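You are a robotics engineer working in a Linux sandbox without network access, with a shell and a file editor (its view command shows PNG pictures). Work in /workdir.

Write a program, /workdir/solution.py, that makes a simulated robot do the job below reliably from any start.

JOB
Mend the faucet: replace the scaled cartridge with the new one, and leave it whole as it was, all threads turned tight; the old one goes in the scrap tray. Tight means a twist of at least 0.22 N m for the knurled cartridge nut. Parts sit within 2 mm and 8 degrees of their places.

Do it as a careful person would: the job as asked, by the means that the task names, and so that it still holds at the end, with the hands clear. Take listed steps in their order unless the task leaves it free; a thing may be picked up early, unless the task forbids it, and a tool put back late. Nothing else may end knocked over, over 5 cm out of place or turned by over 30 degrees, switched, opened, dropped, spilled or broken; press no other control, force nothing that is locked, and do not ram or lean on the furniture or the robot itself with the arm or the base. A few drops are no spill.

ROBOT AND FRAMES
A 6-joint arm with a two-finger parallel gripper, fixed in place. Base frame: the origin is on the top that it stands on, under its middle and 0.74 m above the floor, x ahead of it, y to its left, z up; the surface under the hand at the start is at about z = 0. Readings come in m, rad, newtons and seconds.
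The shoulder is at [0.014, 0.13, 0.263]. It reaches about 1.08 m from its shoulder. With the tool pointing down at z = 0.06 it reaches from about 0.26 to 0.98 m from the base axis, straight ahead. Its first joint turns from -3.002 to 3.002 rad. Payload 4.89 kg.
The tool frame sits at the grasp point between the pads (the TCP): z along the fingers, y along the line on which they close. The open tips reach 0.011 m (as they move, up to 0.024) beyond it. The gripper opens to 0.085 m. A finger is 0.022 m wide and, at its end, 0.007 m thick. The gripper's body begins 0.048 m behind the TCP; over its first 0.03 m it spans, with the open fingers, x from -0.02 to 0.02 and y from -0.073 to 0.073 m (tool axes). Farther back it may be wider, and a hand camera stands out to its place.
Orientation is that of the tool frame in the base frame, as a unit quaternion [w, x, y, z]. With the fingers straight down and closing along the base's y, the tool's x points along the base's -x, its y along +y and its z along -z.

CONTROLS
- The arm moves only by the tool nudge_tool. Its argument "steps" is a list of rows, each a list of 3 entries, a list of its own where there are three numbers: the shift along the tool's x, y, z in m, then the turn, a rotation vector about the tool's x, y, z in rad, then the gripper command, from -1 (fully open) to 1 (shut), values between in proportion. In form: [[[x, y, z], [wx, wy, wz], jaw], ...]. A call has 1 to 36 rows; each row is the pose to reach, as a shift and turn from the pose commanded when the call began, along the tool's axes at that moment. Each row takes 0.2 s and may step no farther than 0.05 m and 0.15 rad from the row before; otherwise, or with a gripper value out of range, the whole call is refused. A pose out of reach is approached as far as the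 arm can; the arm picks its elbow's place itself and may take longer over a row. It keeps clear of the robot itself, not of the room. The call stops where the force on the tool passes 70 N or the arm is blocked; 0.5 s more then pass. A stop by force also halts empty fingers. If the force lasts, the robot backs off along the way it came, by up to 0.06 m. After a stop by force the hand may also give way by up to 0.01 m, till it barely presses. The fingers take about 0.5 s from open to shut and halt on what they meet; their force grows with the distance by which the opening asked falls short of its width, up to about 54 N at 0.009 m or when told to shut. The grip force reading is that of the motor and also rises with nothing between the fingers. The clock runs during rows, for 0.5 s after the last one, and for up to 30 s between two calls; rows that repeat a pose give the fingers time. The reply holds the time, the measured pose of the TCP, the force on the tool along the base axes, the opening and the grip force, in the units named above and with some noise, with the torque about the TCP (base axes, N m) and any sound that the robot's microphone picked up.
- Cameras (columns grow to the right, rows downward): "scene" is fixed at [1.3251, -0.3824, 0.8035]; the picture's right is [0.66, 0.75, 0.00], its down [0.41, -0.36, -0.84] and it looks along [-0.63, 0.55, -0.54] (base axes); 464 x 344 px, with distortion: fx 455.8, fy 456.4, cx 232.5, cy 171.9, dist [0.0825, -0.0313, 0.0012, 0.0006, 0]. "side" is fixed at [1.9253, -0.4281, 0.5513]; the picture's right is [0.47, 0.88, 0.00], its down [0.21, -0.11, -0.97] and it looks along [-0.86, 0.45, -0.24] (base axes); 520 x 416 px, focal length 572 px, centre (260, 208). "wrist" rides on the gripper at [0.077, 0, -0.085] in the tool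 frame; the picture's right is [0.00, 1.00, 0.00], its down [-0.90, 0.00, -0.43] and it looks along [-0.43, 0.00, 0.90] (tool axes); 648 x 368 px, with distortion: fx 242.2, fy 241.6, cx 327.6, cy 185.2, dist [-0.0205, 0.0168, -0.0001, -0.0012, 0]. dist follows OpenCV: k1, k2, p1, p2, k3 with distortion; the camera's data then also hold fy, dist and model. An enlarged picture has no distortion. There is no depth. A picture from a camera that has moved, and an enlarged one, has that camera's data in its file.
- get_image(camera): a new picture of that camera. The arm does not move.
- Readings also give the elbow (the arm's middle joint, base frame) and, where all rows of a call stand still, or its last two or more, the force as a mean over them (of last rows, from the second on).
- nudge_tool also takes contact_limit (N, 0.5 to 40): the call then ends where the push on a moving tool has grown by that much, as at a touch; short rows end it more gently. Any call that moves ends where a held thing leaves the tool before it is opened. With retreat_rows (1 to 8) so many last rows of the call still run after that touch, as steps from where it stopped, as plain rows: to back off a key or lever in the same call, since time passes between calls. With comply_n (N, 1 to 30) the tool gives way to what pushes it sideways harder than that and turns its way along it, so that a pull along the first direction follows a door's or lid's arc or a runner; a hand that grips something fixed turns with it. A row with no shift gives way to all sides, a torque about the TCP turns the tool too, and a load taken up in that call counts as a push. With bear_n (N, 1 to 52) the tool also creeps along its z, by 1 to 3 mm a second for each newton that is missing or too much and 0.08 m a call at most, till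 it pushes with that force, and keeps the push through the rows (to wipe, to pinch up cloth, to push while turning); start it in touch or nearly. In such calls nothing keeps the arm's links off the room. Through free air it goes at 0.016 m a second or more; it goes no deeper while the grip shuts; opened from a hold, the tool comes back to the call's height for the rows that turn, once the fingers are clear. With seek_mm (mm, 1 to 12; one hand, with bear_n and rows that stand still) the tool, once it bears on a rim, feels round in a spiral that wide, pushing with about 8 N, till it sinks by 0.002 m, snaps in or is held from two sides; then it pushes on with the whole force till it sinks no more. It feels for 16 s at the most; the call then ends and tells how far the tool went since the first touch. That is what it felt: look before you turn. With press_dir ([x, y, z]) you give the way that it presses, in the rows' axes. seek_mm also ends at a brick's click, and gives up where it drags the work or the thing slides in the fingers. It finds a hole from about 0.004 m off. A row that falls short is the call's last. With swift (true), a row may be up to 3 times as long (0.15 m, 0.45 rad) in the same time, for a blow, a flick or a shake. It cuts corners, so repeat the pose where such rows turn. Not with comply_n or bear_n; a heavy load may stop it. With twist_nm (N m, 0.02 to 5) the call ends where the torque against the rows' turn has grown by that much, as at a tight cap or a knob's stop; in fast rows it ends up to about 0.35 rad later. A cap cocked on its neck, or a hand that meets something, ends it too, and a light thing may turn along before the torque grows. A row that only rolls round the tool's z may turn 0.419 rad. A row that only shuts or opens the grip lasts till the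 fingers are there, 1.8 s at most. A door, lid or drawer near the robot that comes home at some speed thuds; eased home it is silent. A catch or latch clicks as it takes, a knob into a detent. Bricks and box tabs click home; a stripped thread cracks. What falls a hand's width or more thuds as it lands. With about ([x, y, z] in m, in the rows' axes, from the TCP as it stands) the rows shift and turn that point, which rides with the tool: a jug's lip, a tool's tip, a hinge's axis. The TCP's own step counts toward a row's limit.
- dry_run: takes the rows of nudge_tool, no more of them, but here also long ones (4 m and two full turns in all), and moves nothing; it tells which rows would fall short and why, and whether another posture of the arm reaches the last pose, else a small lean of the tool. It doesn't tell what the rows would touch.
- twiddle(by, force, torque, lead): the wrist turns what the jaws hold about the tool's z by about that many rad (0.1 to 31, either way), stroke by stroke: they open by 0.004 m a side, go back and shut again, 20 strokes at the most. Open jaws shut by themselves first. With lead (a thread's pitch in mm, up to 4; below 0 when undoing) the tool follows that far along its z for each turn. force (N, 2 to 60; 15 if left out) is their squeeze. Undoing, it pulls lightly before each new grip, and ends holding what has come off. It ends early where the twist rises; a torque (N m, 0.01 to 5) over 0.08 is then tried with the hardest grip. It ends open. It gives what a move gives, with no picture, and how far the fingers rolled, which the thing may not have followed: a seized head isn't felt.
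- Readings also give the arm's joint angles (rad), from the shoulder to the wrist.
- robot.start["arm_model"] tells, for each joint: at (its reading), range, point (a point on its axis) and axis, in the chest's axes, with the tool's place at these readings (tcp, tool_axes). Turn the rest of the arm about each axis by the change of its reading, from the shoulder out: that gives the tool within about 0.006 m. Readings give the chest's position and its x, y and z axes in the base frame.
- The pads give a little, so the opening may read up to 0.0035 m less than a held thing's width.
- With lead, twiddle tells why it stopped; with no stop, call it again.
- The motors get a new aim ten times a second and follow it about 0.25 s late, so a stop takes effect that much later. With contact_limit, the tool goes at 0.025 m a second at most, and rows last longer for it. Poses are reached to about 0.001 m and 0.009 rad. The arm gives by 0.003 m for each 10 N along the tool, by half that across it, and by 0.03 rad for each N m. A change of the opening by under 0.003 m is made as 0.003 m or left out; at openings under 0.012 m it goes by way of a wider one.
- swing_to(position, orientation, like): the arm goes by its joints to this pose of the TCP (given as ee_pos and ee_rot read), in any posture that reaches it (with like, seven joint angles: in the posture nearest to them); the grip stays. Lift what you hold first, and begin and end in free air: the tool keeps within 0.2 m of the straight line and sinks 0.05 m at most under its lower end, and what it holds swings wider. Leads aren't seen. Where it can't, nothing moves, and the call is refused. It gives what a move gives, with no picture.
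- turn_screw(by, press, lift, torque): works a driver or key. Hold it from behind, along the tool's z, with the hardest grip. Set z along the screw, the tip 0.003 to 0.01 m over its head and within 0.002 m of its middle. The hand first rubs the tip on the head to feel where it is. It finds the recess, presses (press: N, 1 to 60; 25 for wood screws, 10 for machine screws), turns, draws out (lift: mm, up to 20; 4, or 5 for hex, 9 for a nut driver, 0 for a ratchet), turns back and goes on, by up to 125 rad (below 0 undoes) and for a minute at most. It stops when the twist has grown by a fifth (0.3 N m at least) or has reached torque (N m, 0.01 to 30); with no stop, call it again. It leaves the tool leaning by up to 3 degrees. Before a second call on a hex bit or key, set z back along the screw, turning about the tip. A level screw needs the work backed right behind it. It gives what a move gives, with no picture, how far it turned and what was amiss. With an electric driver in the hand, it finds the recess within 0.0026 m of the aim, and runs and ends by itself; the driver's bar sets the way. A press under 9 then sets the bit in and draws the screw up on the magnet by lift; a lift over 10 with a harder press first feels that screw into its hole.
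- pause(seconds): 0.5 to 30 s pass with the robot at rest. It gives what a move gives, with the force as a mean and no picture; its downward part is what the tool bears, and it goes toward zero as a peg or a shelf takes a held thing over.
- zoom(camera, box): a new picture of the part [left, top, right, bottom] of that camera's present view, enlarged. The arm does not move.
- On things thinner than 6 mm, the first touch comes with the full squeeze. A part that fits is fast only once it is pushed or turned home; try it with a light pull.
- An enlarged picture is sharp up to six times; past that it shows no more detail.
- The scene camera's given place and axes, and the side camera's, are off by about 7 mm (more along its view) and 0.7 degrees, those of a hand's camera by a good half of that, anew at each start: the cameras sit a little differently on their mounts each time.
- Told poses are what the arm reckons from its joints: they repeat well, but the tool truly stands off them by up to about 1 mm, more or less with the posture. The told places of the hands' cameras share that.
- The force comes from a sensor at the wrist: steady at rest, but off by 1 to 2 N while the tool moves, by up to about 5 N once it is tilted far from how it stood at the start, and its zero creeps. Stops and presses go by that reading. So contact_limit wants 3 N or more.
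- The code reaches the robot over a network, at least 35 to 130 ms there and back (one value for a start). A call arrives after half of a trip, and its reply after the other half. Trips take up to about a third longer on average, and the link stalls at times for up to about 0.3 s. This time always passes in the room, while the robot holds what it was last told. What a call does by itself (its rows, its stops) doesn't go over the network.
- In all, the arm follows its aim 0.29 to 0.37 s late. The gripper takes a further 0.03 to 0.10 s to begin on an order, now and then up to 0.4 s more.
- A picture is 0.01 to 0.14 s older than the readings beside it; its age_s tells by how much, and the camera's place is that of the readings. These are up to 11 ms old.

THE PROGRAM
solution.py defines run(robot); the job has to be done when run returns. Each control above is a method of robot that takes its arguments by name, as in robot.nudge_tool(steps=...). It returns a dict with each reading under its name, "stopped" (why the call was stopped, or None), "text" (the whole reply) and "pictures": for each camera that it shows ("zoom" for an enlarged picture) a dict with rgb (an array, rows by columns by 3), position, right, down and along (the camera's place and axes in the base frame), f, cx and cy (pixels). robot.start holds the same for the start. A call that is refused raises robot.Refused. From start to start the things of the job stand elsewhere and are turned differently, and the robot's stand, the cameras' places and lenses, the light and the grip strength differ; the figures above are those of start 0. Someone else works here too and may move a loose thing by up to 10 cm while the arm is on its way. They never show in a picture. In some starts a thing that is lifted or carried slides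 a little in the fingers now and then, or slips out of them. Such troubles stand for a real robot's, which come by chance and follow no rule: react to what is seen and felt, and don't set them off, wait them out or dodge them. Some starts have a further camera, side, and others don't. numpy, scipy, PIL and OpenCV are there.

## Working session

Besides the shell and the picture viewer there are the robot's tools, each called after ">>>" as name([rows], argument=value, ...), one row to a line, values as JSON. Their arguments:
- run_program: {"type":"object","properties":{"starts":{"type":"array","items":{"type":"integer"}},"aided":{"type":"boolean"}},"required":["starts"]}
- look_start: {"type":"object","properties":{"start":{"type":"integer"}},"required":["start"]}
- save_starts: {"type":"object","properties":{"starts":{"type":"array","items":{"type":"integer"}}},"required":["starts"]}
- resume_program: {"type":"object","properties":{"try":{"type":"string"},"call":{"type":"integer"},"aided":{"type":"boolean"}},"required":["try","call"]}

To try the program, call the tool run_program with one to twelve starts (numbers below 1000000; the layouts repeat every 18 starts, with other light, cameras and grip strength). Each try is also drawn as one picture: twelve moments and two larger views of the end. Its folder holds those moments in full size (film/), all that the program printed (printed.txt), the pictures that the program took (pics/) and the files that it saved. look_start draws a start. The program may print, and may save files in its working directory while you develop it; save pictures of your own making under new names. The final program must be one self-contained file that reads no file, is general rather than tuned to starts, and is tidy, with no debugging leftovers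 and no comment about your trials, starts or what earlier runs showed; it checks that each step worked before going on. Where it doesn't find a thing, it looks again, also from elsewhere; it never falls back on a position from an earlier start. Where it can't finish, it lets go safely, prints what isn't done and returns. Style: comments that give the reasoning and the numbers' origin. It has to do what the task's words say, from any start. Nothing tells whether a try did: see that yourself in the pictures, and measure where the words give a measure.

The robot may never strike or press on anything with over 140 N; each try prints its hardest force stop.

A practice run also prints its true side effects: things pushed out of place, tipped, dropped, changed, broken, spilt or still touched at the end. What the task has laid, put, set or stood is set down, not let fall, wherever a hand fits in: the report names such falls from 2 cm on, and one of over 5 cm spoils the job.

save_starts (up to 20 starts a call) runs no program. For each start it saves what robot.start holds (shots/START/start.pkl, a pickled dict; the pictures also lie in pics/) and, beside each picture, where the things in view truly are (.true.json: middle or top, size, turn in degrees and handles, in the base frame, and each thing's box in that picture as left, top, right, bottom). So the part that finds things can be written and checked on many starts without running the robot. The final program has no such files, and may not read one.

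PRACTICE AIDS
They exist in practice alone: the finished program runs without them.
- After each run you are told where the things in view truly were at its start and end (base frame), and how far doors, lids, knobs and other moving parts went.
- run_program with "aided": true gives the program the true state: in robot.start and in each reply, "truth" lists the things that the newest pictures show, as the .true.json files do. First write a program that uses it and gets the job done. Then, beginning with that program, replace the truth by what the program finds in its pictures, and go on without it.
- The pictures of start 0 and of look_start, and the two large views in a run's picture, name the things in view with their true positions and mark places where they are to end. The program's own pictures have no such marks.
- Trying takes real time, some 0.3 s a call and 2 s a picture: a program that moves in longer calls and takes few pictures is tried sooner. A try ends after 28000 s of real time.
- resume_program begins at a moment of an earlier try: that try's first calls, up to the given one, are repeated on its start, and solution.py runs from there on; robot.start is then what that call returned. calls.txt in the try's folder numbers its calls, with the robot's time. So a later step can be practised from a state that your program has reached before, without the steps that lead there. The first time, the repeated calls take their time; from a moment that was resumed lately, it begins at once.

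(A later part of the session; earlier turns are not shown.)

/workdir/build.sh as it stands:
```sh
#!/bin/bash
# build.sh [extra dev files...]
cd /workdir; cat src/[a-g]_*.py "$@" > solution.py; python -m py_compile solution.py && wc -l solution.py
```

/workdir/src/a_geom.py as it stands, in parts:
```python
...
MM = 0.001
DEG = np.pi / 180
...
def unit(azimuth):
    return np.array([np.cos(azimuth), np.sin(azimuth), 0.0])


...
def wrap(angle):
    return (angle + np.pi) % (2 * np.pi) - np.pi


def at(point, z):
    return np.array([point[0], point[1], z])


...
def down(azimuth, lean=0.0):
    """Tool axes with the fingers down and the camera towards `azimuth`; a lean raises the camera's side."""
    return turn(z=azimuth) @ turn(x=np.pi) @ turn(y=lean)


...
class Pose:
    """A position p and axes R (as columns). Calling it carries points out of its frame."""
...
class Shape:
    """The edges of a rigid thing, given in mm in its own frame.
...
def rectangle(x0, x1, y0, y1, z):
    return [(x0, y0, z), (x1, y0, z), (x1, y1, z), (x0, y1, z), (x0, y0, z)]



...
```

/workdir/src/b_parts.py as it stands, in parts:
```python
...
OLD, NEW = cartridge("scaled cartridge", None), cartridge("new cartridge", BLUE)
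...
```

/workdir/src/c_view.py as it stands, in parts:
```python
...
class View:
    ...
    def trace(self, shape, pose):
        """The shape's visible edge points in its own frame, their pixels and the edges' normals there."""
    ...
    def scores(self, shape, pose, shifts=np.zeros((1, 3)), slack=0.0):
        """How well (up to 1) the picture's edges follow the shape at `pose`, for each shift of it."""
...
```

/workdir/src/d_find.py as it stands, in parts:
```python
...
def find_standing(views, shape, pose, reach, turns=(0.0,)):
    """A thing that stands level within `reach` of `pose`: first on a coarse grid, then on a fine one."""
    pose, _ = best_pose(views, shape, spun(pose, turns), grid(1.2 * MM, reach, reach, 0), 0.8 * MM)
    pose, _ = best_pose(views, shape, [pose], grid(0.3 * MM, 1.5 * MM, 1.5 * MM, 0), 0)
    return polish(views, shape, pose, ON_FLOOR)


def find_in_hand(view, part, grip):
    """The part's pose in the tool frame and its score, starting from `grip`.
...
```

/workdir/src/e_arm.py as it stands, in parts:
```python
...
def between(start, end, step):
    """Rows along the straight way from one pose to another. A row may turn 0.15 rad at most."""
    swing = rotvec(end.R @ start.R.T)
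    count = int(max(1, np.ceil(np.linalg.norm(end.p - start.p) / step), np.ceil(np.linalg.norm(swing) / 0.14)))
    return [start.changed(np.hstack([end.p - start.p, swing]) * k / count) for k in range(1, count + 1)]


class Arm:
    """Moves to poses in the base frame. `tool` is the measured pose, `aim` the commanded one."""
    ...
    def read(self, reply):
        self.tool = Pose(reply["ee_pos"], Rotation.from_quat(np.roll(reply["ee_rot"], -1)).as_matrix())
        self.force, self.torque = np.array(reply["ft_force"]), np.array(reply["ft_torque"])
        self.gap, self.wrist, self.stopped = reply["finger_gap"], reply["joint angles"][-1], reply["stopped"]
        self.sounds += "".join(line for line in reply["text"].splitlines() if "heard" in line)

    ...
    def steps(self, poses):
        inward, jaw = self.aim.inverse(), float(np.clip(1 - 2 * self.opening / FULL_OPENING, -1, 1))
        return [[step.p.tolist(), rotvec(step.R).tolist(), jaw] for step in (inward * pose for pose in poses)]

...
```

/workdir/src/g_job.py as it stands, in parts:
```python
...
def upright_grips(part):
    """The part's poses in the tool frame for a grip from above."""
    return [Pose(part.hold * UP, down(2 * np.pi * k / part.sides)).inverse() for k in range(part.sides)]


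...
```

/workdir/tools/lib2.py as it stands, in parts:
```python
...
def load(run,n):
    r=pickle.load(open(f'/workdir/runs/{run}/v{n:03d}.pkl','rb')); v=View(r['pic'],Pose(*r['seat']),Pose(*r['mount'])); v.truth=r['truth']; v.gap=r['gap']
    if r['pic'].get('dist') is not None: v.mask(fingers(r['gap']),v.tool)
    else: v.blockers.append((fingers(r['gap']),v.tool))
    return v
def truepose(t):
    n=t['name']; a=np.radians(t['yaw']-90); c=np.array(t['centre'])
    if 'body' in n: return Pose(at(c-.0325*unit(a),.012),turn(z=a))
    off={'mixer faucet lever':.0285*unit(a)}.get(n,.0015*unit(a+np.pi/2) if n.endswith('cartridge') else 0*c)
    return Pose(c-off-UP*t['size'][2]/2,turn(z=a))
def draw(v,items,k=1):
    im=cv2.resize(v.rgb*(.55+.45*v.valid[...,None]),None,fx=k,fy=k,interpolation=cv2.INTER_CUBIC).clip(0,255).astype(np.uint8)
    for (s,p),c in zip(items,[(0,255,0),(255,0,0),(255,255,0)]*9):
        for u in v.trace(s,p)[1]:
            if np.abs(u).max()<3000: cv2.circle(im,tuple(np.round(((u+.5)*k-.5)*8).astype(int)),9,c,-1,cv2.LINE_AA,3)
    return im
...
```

```bash
cd /workdir && grep -c -E "leant|brush|bump" runs/0*/log.txt | grep -v ":0"; grep -h -E "leant" runs/022_start50/log.txt runs/014_start14/log.txt | cut -c1-170; ls runs/022_start50/film; python - <<'EOF'
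import pickle,glob,json,numpy as np
for s in range(36):
    try: st=pickle.load(open(f'/workdir/shots/{s}/start.pkl','rb'))
    except Exception as e: continue
    th={}
    for f in glob.glob(f'/workdir/shots/{s}/pics/*.true.json'):
        j=json.load(open(f)); 
        for t in (j['things'] if isinstance(j,dict) else j): th[t['name']]=t
    b=th.get('mixer faucet body',{}).get('centre')
    near=[(n,t.get('centre'),t.get('size'),t.get('yaw')) for n,t in th.items() if t.get('centre') and t.get('size') and t['centre'][2]+t['size'][2]/2>.13 and 'mixer' not in n and np.hypot(*t['centre'][:2])<.75]
    if s<18 or s==32: print(s,'q1',st['joint angles'][0],'ee',np.round(st['ee_pos'],2),'faucet',b and np.round(b[:2],2),[(n[:10],np.round(c[:2],2).tolist(),y) for n,c,z,y in near])
    if s==14: print(st['arm_model'], near)
EOF
```

```text
runs/022_start50/log.txt:3
[6]     p=(249.6 -478.4 359.4) az=177 ln=0 q7=-1.40 F=(0.2 -0.3 -0.5) T=(0.03 0.05 -0.01) gap=85.2 the upper arm leant on something, up to 10 N
[10]     p=(310.3 -481.4 359.9) az=-3 ln=0 q7=1.85 F=(0.4 -0.3 -1.1) T=(0.03 0.07 -0.01) gap=85.2 the upper arm leant on something, up to 11 N
[15]     p=(359.4 -446.4 220.2) az=-167 ln=0 q7=-1.46 F=(-0.4 0.1 0.6) T=(-0.04 -0.03 -0.01) gap=85.2 the upper arm leant on something, up to 11 N
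00_0s.png
01_22s.png
02_44s.png
03_74s.png
04_99s.png
05_127s.png
06_164s.png
07_207s.png
08_264s.png
09_330s.png
10_417s.png
11_514s.png
0 q1 0.344 ee [0.42 0.27 0.35] faucet [0.52 0.3 ] []
1 q1 0.082 ee [0.58 0.18 0.33] faucet [0.47 0.21] []
2 q1 -0.22 ee [0.54 0.03 0.34] faucet [0.38 0.12] []
3 q1 0.014 ee [0.48 0.14 0.39] faucet [0.39 0.3 ] []
4 q1 0.387 ee [0.44 0.3  0.34] faucet [0.41 0.19] [('faucet lea', [0.5, 0.52], 6.0)]
5 q1 0.901 ee [0.28 0.5  0.36] faucet [0.4  0.21] [('faucet lea', [0.39, 0.54], 1.0)]
6 q1 0.485 ee [0.4  0.33 0.35] faucet [0.38 0.14] [('faucet lea', [0.47, 0.47], 7.0)]
7 q1 -0.545 ee [ 0.44 -0.07  0.35] faucet [0.47 0.27] []
8 q1 0.464 ee [0.34 0.29 0.33] faucet [0.42 0.23] [('faucet lea', [0.38, 0.52], -10.0)]
9 q1 -0.098 ee [0.54 0.09 0.31] faucet [0.4  0.13] []
10 q1 -1.911 ee [ 0.04 -0.46  0.4 ] faucet [ 0.34 -0.52] [('faucet lea', [0.02, -0.49], 95.0)]
11 q1 0.55 ee [0.36 0.34 0.3 ] faucet [0.43 0.28] []
12 q1 -0.986 ee [ 0.4  -0.27  0.34] faucet [ 0.32 -0.5 ] []
13 q1 0.435 ee [0.35 0.28 0.38] faucet [0.38 0.27] [('faucet lea', [0.43, 0.58], 8.0)]
14 q1 -0.024 ee [0.62 0.12 0.35] faucet [ 0.26 -0.46] [('gift box l', [0.3, 0.25], 90.0)]
{'at': [-0.02426, 0.17872, 0.0, 1.61373, 1.79263, 1.5708, -0.02443], 'range': [[-2.96706, 2.96706], [-1.65806, 1.95477], [0.0, 0.0], [0.03491, 2.86234], [-1.15192, 4.76475], [-2.96706, 2.96706], [-3.05433, 3.05433]], 'point': [[0.06, 0.0, 0.0], [0.0633, 0.138, 0.0], [0.0633, 0.138, 0.0], [0.1357, 0.0052, 0.4183], [0.518, -0.0041, 0.3321], [0.5211, 0.1228, 0.3321], [0.6211, 0.1204, 0.2321]], 'axis': [[0.0, 0.0, 1.0], [0.0243, 0.9997, 0.0], [0.0, 0.0, 0.0], [0.0243, 0.9997, 0.0], [-0.0243, -0.9997, 0.0], [-0.9997, 0.0243, -0.0002], [0.0002, -0.0001, -1.0]], 'slides': [False, False, False, False, False, False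, False], 'tcp': [0.6211, 0.1204, 0.0901], 'tool_axes': [[-1.0, -0.0001, -0.0002], [-0.0001, 1.0, -0.0001], [0.0002, -0.0001, -1.0]]} [('gift box leaflet', [0.301, 0.25, 0.133], [0.42, 0.193, 0.265], 90.0)]
15 q1 -0.183 ee [0.61 0.03 0.35] faucet [ 0.19 -0.5 ] []
16 q1 0.946 ee [0.18 0.4  0.38] faucet [0.32 0.21] [('faucet lea', [0.32, 0.53], 4.0)]
17 q1 -0.182 ee [0.54 0.05 0.38] faucet [0.35 0.14] []
32 q1 -0.024 ee [0.62 0.12 0.35] faucet [ 0.26 -0.46] [('gift box l', [0.3, 0.25], 90.0)]grep: runs/014_start14/log.txt: No such file or directory
```

```bash
cd /workdir && python - <<'EOF'
import cv2,numpy as np,glob
fs=['runs/022_start50/film/'+x for x in ('00_0s.png','01_22s.png','11_514s.png')]
ims=[cv2.imread(f) for f in fs]; print(ims[0].shape)
h,w=ims[0].shape[:2]
row=np.hstack([cv2.resize(i[:int(h*.62),int(w*.05):int(w*.62)],(520,420),interpolation=cv2.INTER_CUBIC) for i in ims])
print(glob.glob('shots/14/pics/*.png'),glob.glob('shots/32/pics/*.png'))
o=[cv2.imread(f) for f in sorted(glob.glob('shots/14/pics/*.png'))]
row2=np.hstack([cv2.resize(i,(int(i.shape[1]*420/i.shape[0]),420)) for i in o])[:,:1560]
row2=np.pad(row2,((0,0),(0,1560-row2.shape[1]),(0,0)))
cv2.imwrite('view/a.png',np.vstack([row,row2]))
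EOF
```

```text
(400, 640, 3)
['shots/14/pics/000_scene.png', 'shots/14/pics/000_wrist.png', 'shots/14/pics/000_side.png'] ['shots/32/pics/000_scene.png', 'shots/32/pics/000_wrist.png', 'shots/32/pics/000_side.png']
```

View /workdir/view/a.png

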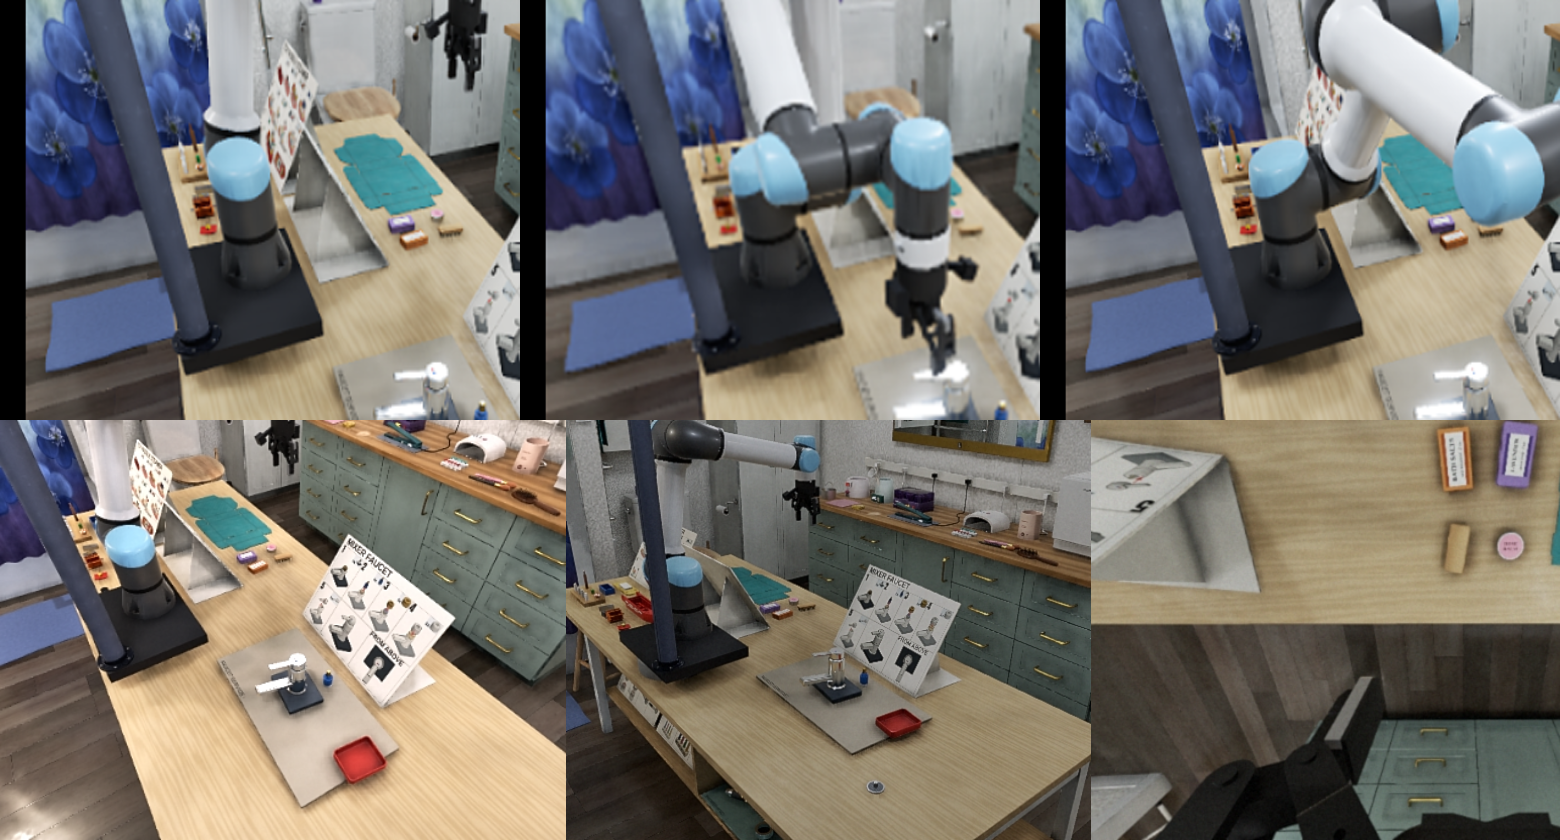

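```bash
cd /workdir && cat > src/x2.py <<'EOF'


def run(robot):
    a = Arm(robot)
    def tell(tag):
        r = robot.get_image(camera='scene'); t = r['truth']; t = t['things'] if isinstance(t, dict) else t
        x = [x for x in t if x['name'] == 'gift box leaflet']
        print(tag, 'q1', round(np.degrees(r['joint angles'][0])), 'q2', round(np.degrees(r['joint angles'][1])), x and (x[0]['centre'], x[0]['yaw'], x[0]['tilt']))
    tell('start')
    for b in (-10, -20, -28, -36, -44, -50, -56, -62, -68, -30):
        goal = Pose(at(.55 * unit(b * DEG), .36), down(np.pi + b * DEG))
        rep = robot.nudge_tool(steps=a.steps(between(a.aim, goal, .012)[:36])); a.read(rep); a.aim = a.tool
        tell(str(b) + ''.join(l for l in rep['text'].split('\n') if 'leant' in l)[-12:])
EOF
./build.sh src/x2.py
```

```text
1447 solution.py
```

>>> run_program(starts=[14], aided=true)

```text
start 14: the program crashed; ended at 0 s after 1 calls; force stops 0; side effects: none; picture: runs/023_start14/film.png
truly, at the start (base frame, m): mixer faucet body middle [0.261, -0.457, 0.057], turned -99.0 degrees; new cartridge middle [0.378, -0.489, 0.041], turned 89.0 degrees; faucet sleeve middle [0.293, -0.462, 0.105], turned -99.0 degrees; mixer faucet lever middle [0.265, -0.458, 0.137], turned -99.0 degrees; mixer scrap top [0.304, -0.707, 0.016], turned 173.0 degrees; nail brush middle [0.61, 0.105, 0.011], turned 170.0 degrees; balm tin middle [0.605, 0.185, 0.01], turned 90.0 degrees; salts carton middle [0.495, 0.105, 0.01], turned -175.0 degrees; lavender soap middle [0.49, 0.185, 0.011], turned 175.0 degrees; teal gift box inner wall middle [0.56, 0.279, 0.002], turned to -0.0 degrees (shut 90.0, open 0.0); teal gift box wall top middle [0.56, 0.307, 0.002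], turned to -0.0 degrees (shut 90.0, open 0.0); teal gift box right front ear middle [0.667, 0.336, 0.002], turned to -0.0 degrees (shut 90.0, open 0.0); teal gift box front wall middle [0.56, 0.336, 0.002], turned to -0.0 degrees (shut 90.0, open 0.0); gift box leaflet middle [0.301, 0.25, 0.133], turned 90.0 degrees; teal gift box left front ear middle [0.453, 0.336, 0.002], turned to -0.0 degrees (shut 90.0, open 0.0)
truly, at the end (base frame, m): mixer faucet body middle [0.261, -0.457, 0.057], turned -99.0 degrees; new cartridge middle [0.378, -0.489, 0.041], turned 89.0 degrees; faucet sleeve middle [0.293, -0.462, 0.105], turned -99.0 degrees; mixer faucet lever middle [0.265, -0.458, 0.137], turned -99.0 degrees; mixer scrap top [0.304, -0.707, 0.016], turned 173.0 degrees; nail brush middle [0.61, 0.105, 0.011], turned 170.0 degrees; balm tin middle [0.605, 0.185, 0.01], turned 90.0 degrees; salts carton middle [0.495, 0.105, 0.01], turned -175.0 degrees; lavender soap middle [0.49, 0.185, 0.011], turned 175.0 degrees; teal gift box inner wall middle [0.56, 0.279, 0.002], turned to -0.0 degrees (shut 90.0, open 0.0); teal gift box wall top middle [0.56, 0.307, 0.002], turned to -0.0 degrees (shut 90.0, open 0.0); teal gift box right front ear middle [0.667, 0.336, 0.002], turned to -0.0 degrees (shut 90.0, open 0.0); teal gift box front wall middle [0.56, 0.336, 0.002], turned to -0.0 degrees (shut 90.0, open 0.0); gift box leaflet middle [0.301, 0.25, 0.133], turned 90.0 degrees; teal gift box left front ear middle [0.453, 0.336, 0.002], turned to -0.0 degrees (shut 90.0, open 0.0)
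truly, parts that move: teal gift box inner wall turns from 90 (shut) to 0 (open) degrees: -0 at the start, -0 to -0 on the way, -0 at the end; teal gift box wall top turns from 90 (shut) to 0 (open) degrees: -0 at the start, -0 to -0 on the way, -0 at the end; teal gift box right front ear turns from 90 (shut) to 0 (open) degrees: -0 at the start, -0 to -0 on the way, -0 at the end; teal gift box front wall turns from 90 (shut) to 0 (open) degrees: -0 at the start, -0 to -0 on the way, -0 at the end; teal gift box left front ear turns from 90 (shut) to 0 (open) degrees: -0 at the start, -0 to -0 on the way, -0 at the end
Traceback (most recent call last):
  File "solution.py", line 1443, in run
    tell('start')
    ~~~~^^^^^^^^^
  File "solution.py", line 1442, in tell
    print(tag, 'q1', round(np.degrees(r['joint angles'][0])), 'q2', round(np.degrees(r['joint angles'][1])), x and (x[0]['centre'], x[0]['yaw'], x[0]['tilt']))
                                      ~^^^^^^^^^^^^^^^^
KeyError: 'joint angles'
```

```bash
cd /workdir && cat > src/x2.py <<'EOF'


def run(robot):
    a = Arm(robot)
    def tell(tag, rep):
        r = robot.get_image(camera='scene'); t = r.get('truth') or []; t = t['things'] if isinstance(t, dict) else t
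        x = [x for x in t if x['name'] == 'gift box leaflet']
        print(tag, 'q', np.round(np.degrees(rep['joint angles'][:2])), x and (x[0].get('centre'), x[0].get('yaw'), x[0].get('tilt')))
    for b in (-10, -20, -28, -36, -44, -50, -56, -62, -68, -40):
        goal = Pose(at(.55 * unit(b * DEG), .36), down(np.pi + b * DEG))
        rep = robot.nudge_tool(steps=a.steps(between(a.aim, goal, .012)[:36])); a.read(rep); a.aim = a.tool
        tell(str(b) + ''.join(l for l in rep['text'].split('\n') if 'leant' in l)[-6:], rep)
EOF
./build.sh src/x2.py
```

```text
1446 solution.py
```

>>> run_program(starts=[14], aided=true)

```text
start 14: the program ran to its end; ended at 26 s after 20 calls; force stops 0; side effects: none; picture: runs/024_start14/film.png
truly, at the start (base frame, m): mixer faucet body middle [0.261, -0.457, 0.057], turned -99.0 degrees; new cartridge middle [0.378, -0.489, 0.041], turned 89.0 degrees; faucet sleeve middle [0.293, -0.462, 0.105], turned -99.0 degrees; mixer faucet lever middle [0.265, -0.458, 0.137], turned -99.0 degrees; mixer scrap top [0.304, -0.707, 0.016], turned 173.0 degrees; nail brush middle [0.61, 0.105, 0.011], turned 170.0 degrees; balm tin middle [0.605, 0.185, 0.01], turned 90.0 degrees; salts carton middle [0.495, 0.105, 0.01], turned -175.0 degrees; lavender soap middle [0.49, 0.185, 0.011], turned 175.0 degrees; teal gift box inner wall middle [0.56, 0.279, 0.002], turned to -0.0 degrees (shut 90.0, open 0.0); teal gift box wall top middle [0.56, 0.307, 0.002], turned to -0.0 degrees (shut 90.0, open 0.0); teal gift box right front ear middle [0.667, 0.336, 0.002], turned to -0.0 degrees (shut 90.0, open 0.0); teal gift box front wall middle [0.56, 0.336, 0.002], turned to -0.0 degrees (shut 90.0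, open 0.0); gift box leaflet middle [0.301, 0.25, 0.133], turned 90.0 degrees; teal gift box left front ear middle [0.453, 0.336, 0.002], turned to -0.0 degrees (shut 90.0, open 0.0)
truly, at the end (base frame, m): mixer faucet body middle [0.261, -0.457, 0.057], turned -99.0 degrees; new cartridge middle [0.378, -0.489, 0.041], turned 89.0 degrees; faucet sleeve middle [0.293, -0.462, 0.105], turned -99.0 degrees; mixer faucet lever middle [0.265, -0.458, 0.137], turned -99.0 degrees; mixer scrap top [0.304, -0.707, 0.016], turned 173.0 degrees; faucet leaflet middle [0.568, -0.423, 0.133], turned -95.0 degrees; beige work board middle [0.285, -0.486, 0.006], turned -93.0 degrees
truly, parts that move: teal gift box inner wall turns from 90 (shut) to 0 (open) degrees: -0 at the start, -0 to -0 on the way, -0 at the end; teal gift box wall top turns from 90 (shut) to 0 (open) degrees: -0 at the start, -0 to -0 on the way, -0 at the end; teal gift box right front ear turns from 90 (shut) to 0 (open) degrees: -0 at the start, -0 to -0 on the way, -0 at the end; teal gift box front wall turns from 90 (shut) to 0 (open) degrees: -0 at the start, -0 to -0 on the way, -0 at the end; teal gift box left front ear turns from 90 (shut) to 0 (open) degrees: -0 at the start, -0 to -0 on the way, -0 at the end
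-10 q [-27.  -1.] []
-20 q [-38.  -1.] []
-28 q [-47.  -0.] []
-36 q [-55.   0.] []
-44 q [-64.   1.] []
-50 q [-70.   2.] []
-56 q [-76.   3.] []
-62 q [-83.   3.] []
-68 q [-89.   4.] []
-40 q [-60.   1.] []
```

```bash
cd /workdir && ls runs/024_start14/pics runs/024_start14/film | tr '\n' ' '; python - <<'EOF'
import cv2,numpy as np,glob
fs=sorted(glob.glob('runs/024_start14/pics/*scene*.png'))
ims=[cv2.resize(cv2.imread(f)[10:210,60:260],(300,300),interpolation=cv2.INTER_CUBIC) for f in fs][-10:]
cv2.imwrite('view/a.png',np.vstack([np.hstack(ims[:5]),np.hstack(ims[5:10])]))
EOF
```

```text
runs/024_start14/film: 00_0s.png 01_5s.png 02_7s.png 03_9s.png 04_11s.png 05_14s.png 06_17s.png 07_19s.png 08_20s.png 09_26s.png 10_26s.png 11_26s.png  runs/024_start14/pics: 000_scene.json 000_scene.png 000_side.json 000_side.png 000_wrist.json 000_wrist.png 002_scene.json 002_scene.png 004_scene.json 004_scene.png 006_scene.json 006_scene.png 008_scene.json 008_scene.png 010_scene.json 010_scene.png 012_scene.json 012_scene.png 014_scene.json 014_scene.png 016_scene.json 016_scene.png 018_scene.json 018_scene.png 021_scene.json 021_scene.png 
```

View /workdir/view/a.png

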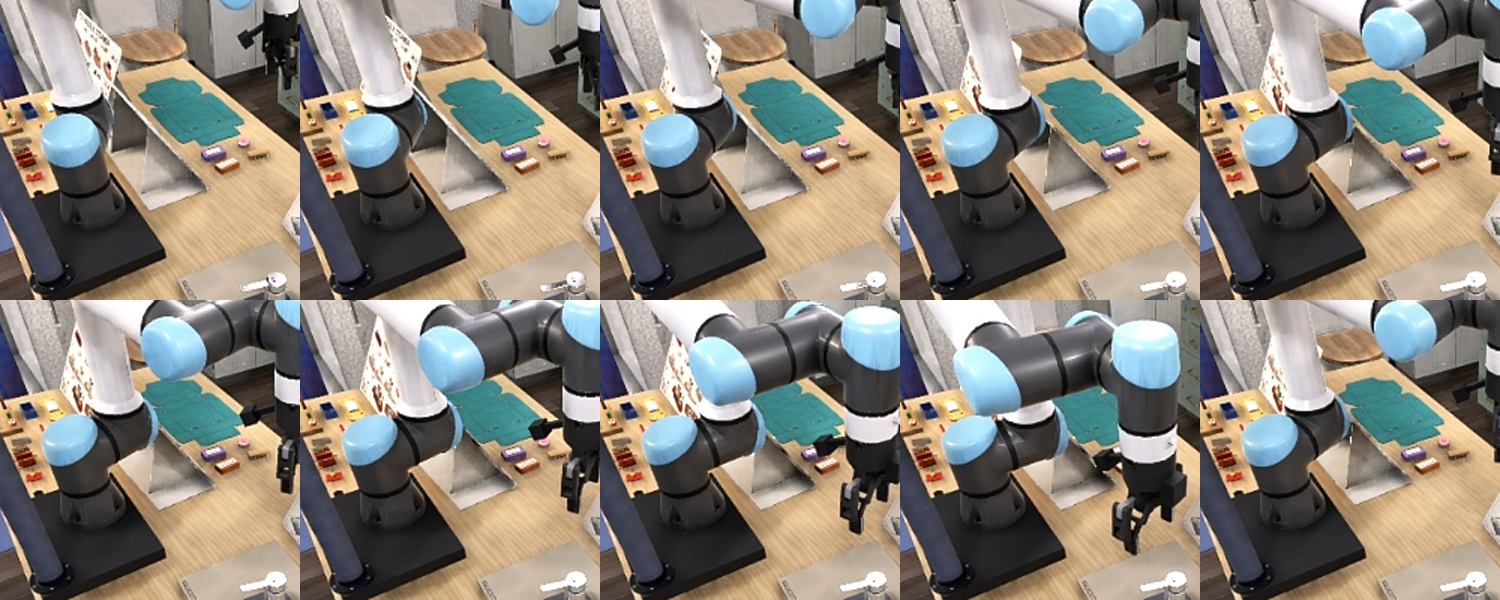

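```bash
cd /workdir && cat > tools/t_hand.py <<'EOF'
exec(open('/workdir/tools/lib2.py').read())
import re
items=[]
for run in sorted(glob.glob('/workdir/runs/02[02]_start*')):
    run=run.split('/')[-1]; t=open(f'/workdir/runs/{run}/log.txt').read()
    for n in re.findall(r'pic (\d+)\n.*HAND new',t):
        v=load(run,int(n)); p=truepose(v.truth['new cartridge']); items.append((run,v,p))
if __name__=='__main__':
    ims=[]
    for run,v,p in items:
        if run in ('022_start39','022_start40','022_start47','022_start45'):
            z=p.p[2]; q,s=find_standing([v],NEW.shape,p,2*MM); print(run,s,(q.p-p.p)*1e3)
            ims.append(np.vstack([draw(v,[],1.3)[:,210:630],draw(v,[(NEW.shape,q)],1.3)[:,210:630]]))
    cv2.imwrite('view/a.png',np.hstack(ims)[...,::-1])
EOF
python tools/t_hand.py
```

```text
022_start39 0.66040325 [-0.57  1.49  0.  ]
022_start40 0.71326643 [-0.06  0.92  0.  ]
022_start45 0.72591335 [ 0.04 -1.17  0.  ]
022_start47 0.6817603 [0.02 0.09 0.  ]
```

View /workdir/view/a.png

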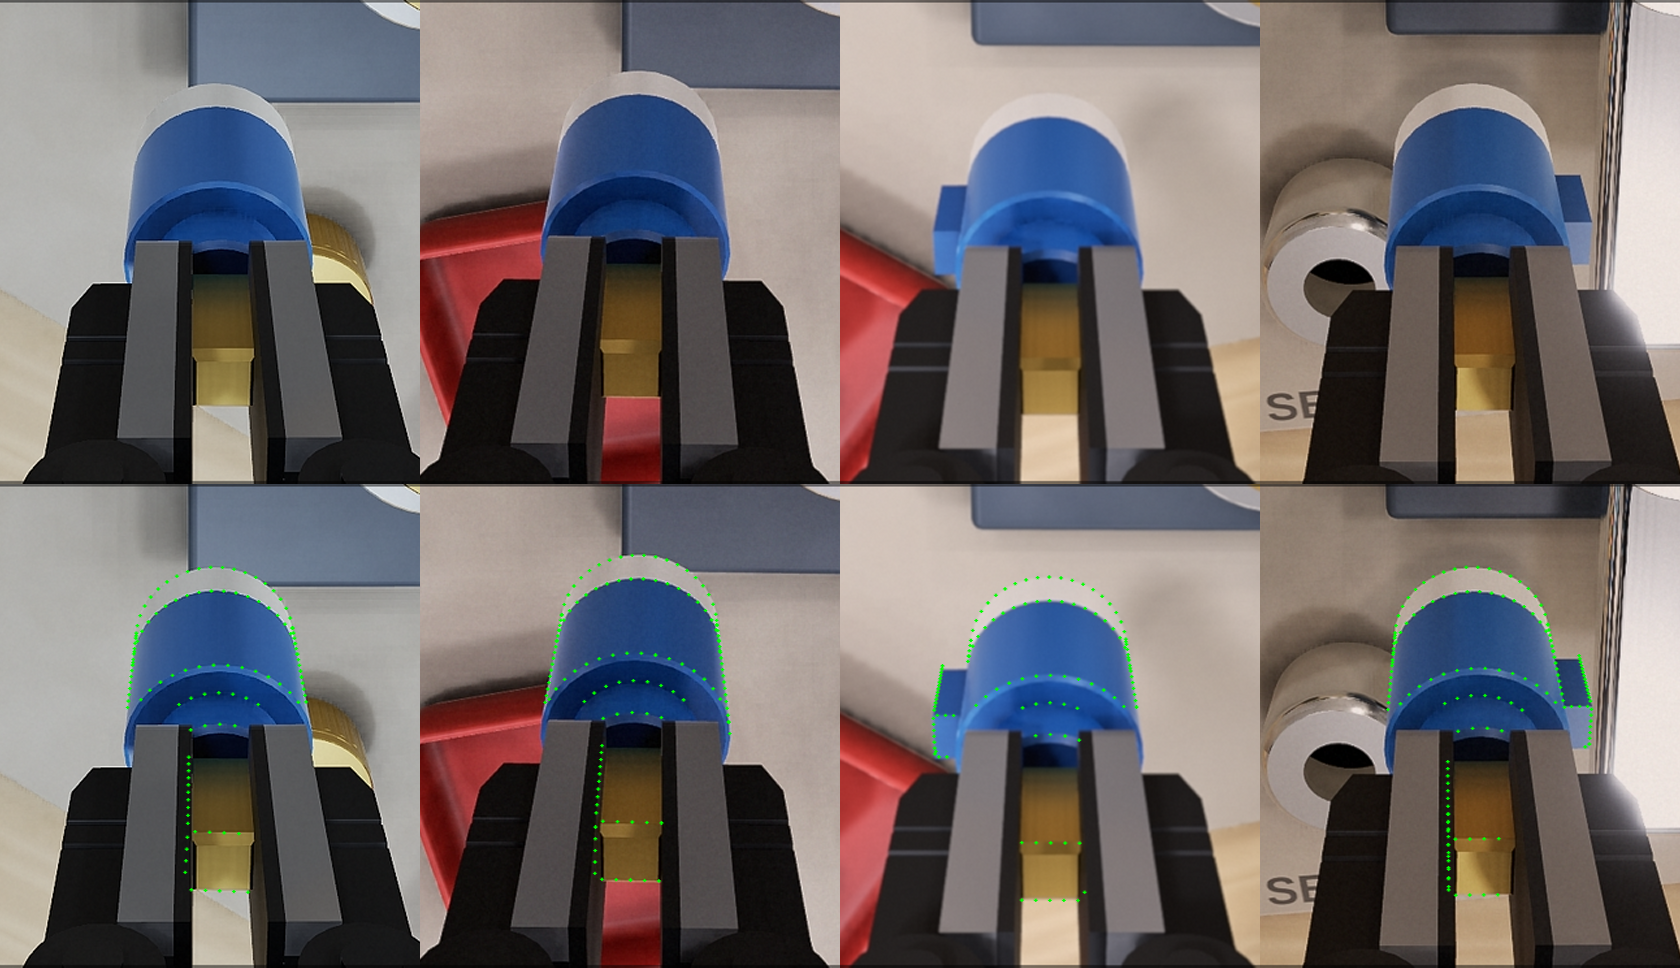

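```bash
cd /workdir && cat > tools/t_hand2.py <<'EOF'
exec(open('/workdir/tools/lib2.py').read())
import re
items=[]
for run in sorted(glob.glob('/workdir/runs/02[02]_start*')):
    run=run.split('/')[-1]; t=open(f'/workdir/runs/{run}/log.txt').read()
    for n in re.findall(r'pic (\d+)\n.*HAND new',t): 
        v=load(run,int(n)); items.append(['h',v,truepose(v.truth['new cartridge'])])
    for n in re.findall(r'pic (\d+)\n.*standing.*\n.*CONFIRM new cartridge \(',t)[:1]:
        v=load(run,int(n)); items.append(['c',v,truepose(v.truth['new cartridge'])])
for it in items: it[2],_=find_standing([it[1]],NEW.shape,it[2],2*MM)
occ=Shape(tubes=[(0,12.2,2,34),(0,8,34,42)],boxes=[((-3.7,-3.7,42),(3.7,3.7,56))])
def sc(shape,kind):
    out=[]
    for k,v,p in items:
        if k!=kind: continue
        v.blockers.append((occ,p)); pts=v.trace(shape,p)[0]; s=v.scores(shape,p)[0]*max(1,25/max(len(pts),1)); v.blockers.pop(); out.append(s)
    return np.mean(out)
for r,zs in ((12.4,np.arange(0,4.1,.5)),(12.4,np.arange(9,13.1,.5)),(12.4,np.arange(33,37.6,.5)),(11.9,np.arange(34,37.6,.5)),(8.4,np.arange(34,39.1,.5)),(8.4,np.arange(40,46.1,.5))):
    print('ring',r,zs[0],'..',zs[-1])
    for kind in 'hc': print('   ',kind,' '.join(f'{sc(Shape(rings=[(r,z)],spacing=1),kind):.2f}' for z in zs))
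print('side r 11.8..13')
for kind in 'hc': print('   ',kind,' '.join(f'{sc(Shape(tubes=[(0,r,12,33)],spacing=1),kind):.2f}' for r in np.arange(12.1,13.01,.1)))
EOF
python tools/t_hand2.py
```

```text
ring 12.4 0.0 .. 4.0
    h 0.30 0.43 0.62 0.78 0.82 0.80 0.70 0.47 0.33
    c 0.51 0.60 0.75 0.84 0.87 0.87 0.84 0.77 0.66
ring 12.4 9.0 .. 13.0
    h 0.42 0.60 0.84 0.91 0.92 0.92 0.88 0.71 0.51
    c 0.61 0.77 0.84 0.87 0.88 0.89 0.88 0.84 0.74
ring 12.4 33.0 .. 37.5
    h 0.24 0.51 0.70 0.60 0.34 0.59 0.80 0.74 0.42 0.21
    c 0.81 0.83 0.87 0.86 0.78 0.67 0.63 0.57 0.50 0.42
ring 11.9 34.0 .. 37.5
    h 0.32 0.71 0.88 0.78 0.35 0.14 0.06 0.06
    c 0.56 0.68 0.76 0.77 0.72 0.59 0.46 0.37
ring 8.4 34.0 .. 39.0
    h 0.14 0.37 0.40 0.29 0.32 0.32 0.23 0.16 0.13 0.09 0.02
    c 0.48 0.52 0.48 0.36 0.32 0.35 0.36 0.35 0.34 0.31 0.29
ring 8.4 40.0 .. 46.0
    h -0.00 0.03 0.17 0.47 0.46 0.10 0.08 0.50 0.74 0.64 0.11 -0.06 -0.10
    c 0.36 0.50 0.55 0.57 0.62 0.62 0.45 0.33 0.40 0.45 0.46 0.42 0.33
side r 11.8..13
    h 0.88 0.91 0.92 0.91 0.88 0.82 0.68 0.48 0.26 0.11
    c 0.84 0.86 0.87 0.87 0.86 0.83 0.76 0.65 0.49 0.33
```

```bash
cd /workdir && cat > tools/t_hand3.py <<'EOF'
exec(open('/workdir/tools/lib2.py').read())
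import re
H,C=[],[]
for run in sorted(glob.glob('/workdir/runs/02[02]_start*')+glob.glob('/workdir/runs/016_start*')):
    run=run.split('/')[-1]; t=open(f'/workdir/runs/{run}/log.txt').read()
    for n in re.findall(r'pic (\d+)\n.*HAND new',t): 
        v=load(run,int(n)); H.append((v,truepose(v.truth['new cartridge'])))
    for n,nm in re.findall(r'pic (\d+)\n.*standing.*\n.*CONFIRM (\w+ cartridge) \(',t):
        v=load(run,int(n)); C.append((nm,v,truepose(v.truth[nm])))
def make(rings,squares,rb=12.3):
    barrel = Shape(tubes=[(0, rb, 2, 34.2), (0, 8.4, 34.2, 42)], spacing=1.8, rings=rings)
    stem = Shape(boxes=[((-4, -4, 42), (4, 4, 57))], spacing=1.5,
                 paths=[rectangle(-a, a, -a, a, z) for a,z in squares] + [[(x, y, 43), (x, y, 57)] for x in (-4, 4) for y in (-4, 4)])
    key = Shape(boxes=[((-3.3, 12, 13), (3.3, 15.7, 28.9))], spacing=1,
                paths=[rectangle(-3.3, 3.3, 12.4, 15.7, 28.9)[1:]] + [[(x, 15.7, 14), (x, 15.7, 28)] for x in (-3.3, 3.3)])
    p=copy.copy(NEW); p.shape=barrel+stem+key; return p
base=[(12.3,2),(12.3,11)]
V={'old':NEW,
 'a':make(base+[(12.3,34),(11.6,35),(8.4,42),(7.7,43)],[(4,57),(3.3,58)]),
 'b':make(base+[(11.7,35),(7.7,43)],[(3.4,58)]),
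 'c':make(base+[(12.3,34),(11.6,35),(7.7,43)],[(3.4,58)]),
 'd':make(base+[(12.3,34),(11.6,35),(7.7,43)],[(4,57.3)])}
for k,part in V.items():
    E=[]
    for v,p in H:
        g=min(upright_grips(NEW),key=lambda g:abs(wrap((v.tool*g).azimuth-p.azimuth)))
        h,s=find_in_hand(v,part,g); q=v.tool*h; E.append([*(q.p-p.p)*1e3,q.tilt/DEG,s])
    E=np.array(E); S=[]
    for nm,v,p in C:
        q,s=find_standing([v],part.shape,p,2*MM,np.arange(-4,5,2)*DEG); S.append([np.linalg.norm(q.p-p.p)*1e3,wrap(q.azimuth-p.azimuth)/DEG,s,nm[0]=='n'])
    S=np.array(S); n=S[:,3]>0
    print(k,'dz',E[:,2].round(0).astype(int),'xy',np.hypot(E[:,0],E[:,1]).mean().round(2),np.hypot(E[:,0],E[:,1]).max().round(1),'tilt',E[:,3].max().round(1),'sc',E[:,4].min().round(2),E[:,4].mean().round(2),
      '| stand',S[:,0].mean().round(2),'yaw',S[n,1].std().round(2),'sc new',S[n,2].mean().round(2),S[n,2].min().round(2),'old',S[~n,2].mean().round(2),S[~n,2].min().round(2))
EOF
python tools/t_hand3.py
```

```text
old dz [ 0  0 -1 -2  1  0 -2 -1 -6 -2 -1  0 -1  0  0 -1  0  0] xy 0.69 1.4 tilt 3.4 sc 0.67 0.76 | stand 0.74 yaw 0.32 sc new 0.82 0.78 old 0.77 0.72
a dz [ 0  1  1  0  1  0  1 -2 -1 -1  2  0 -1  1  0  2  1  0] xy 0.96 1.6 tilt 1.4 sc 0.61 0.72 | stand 0.76 yaw 0.36 sc new 0.77 0.71 old 0.72 0.62
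b dz [ 0  0  0  0  1  0  0 -2 -3 -1  0  0 -1  0  0  2 -1  0] xy 0.87 1.5 tilt 1.0 sc 0.47 0.76 | stand 0.78 yaw 0.45 sc new 0.77 0.7 old 0.7 0.63
c dz [ 0  0  0  0  1  0 -5 -3 -3 -1  1  0 -1  0  0  2  1  0] xy 0.89 1.4 tilt 4.6 sc 0.66 0.77 | stand 0.76 yaw 0.48 sc new 0.77 0.72 old 0.72 0.69
d dz [ 0  1  0  0  1  0 -3 -1  0 -1  1  0 -1  0  0  2  1  0] xy 0.9 1.5 tilt 1.7 sc 0.67 0.78 | stand 0.76 yaw 0.37 sc new 0.8 0.75 old 0.75 0.7
```

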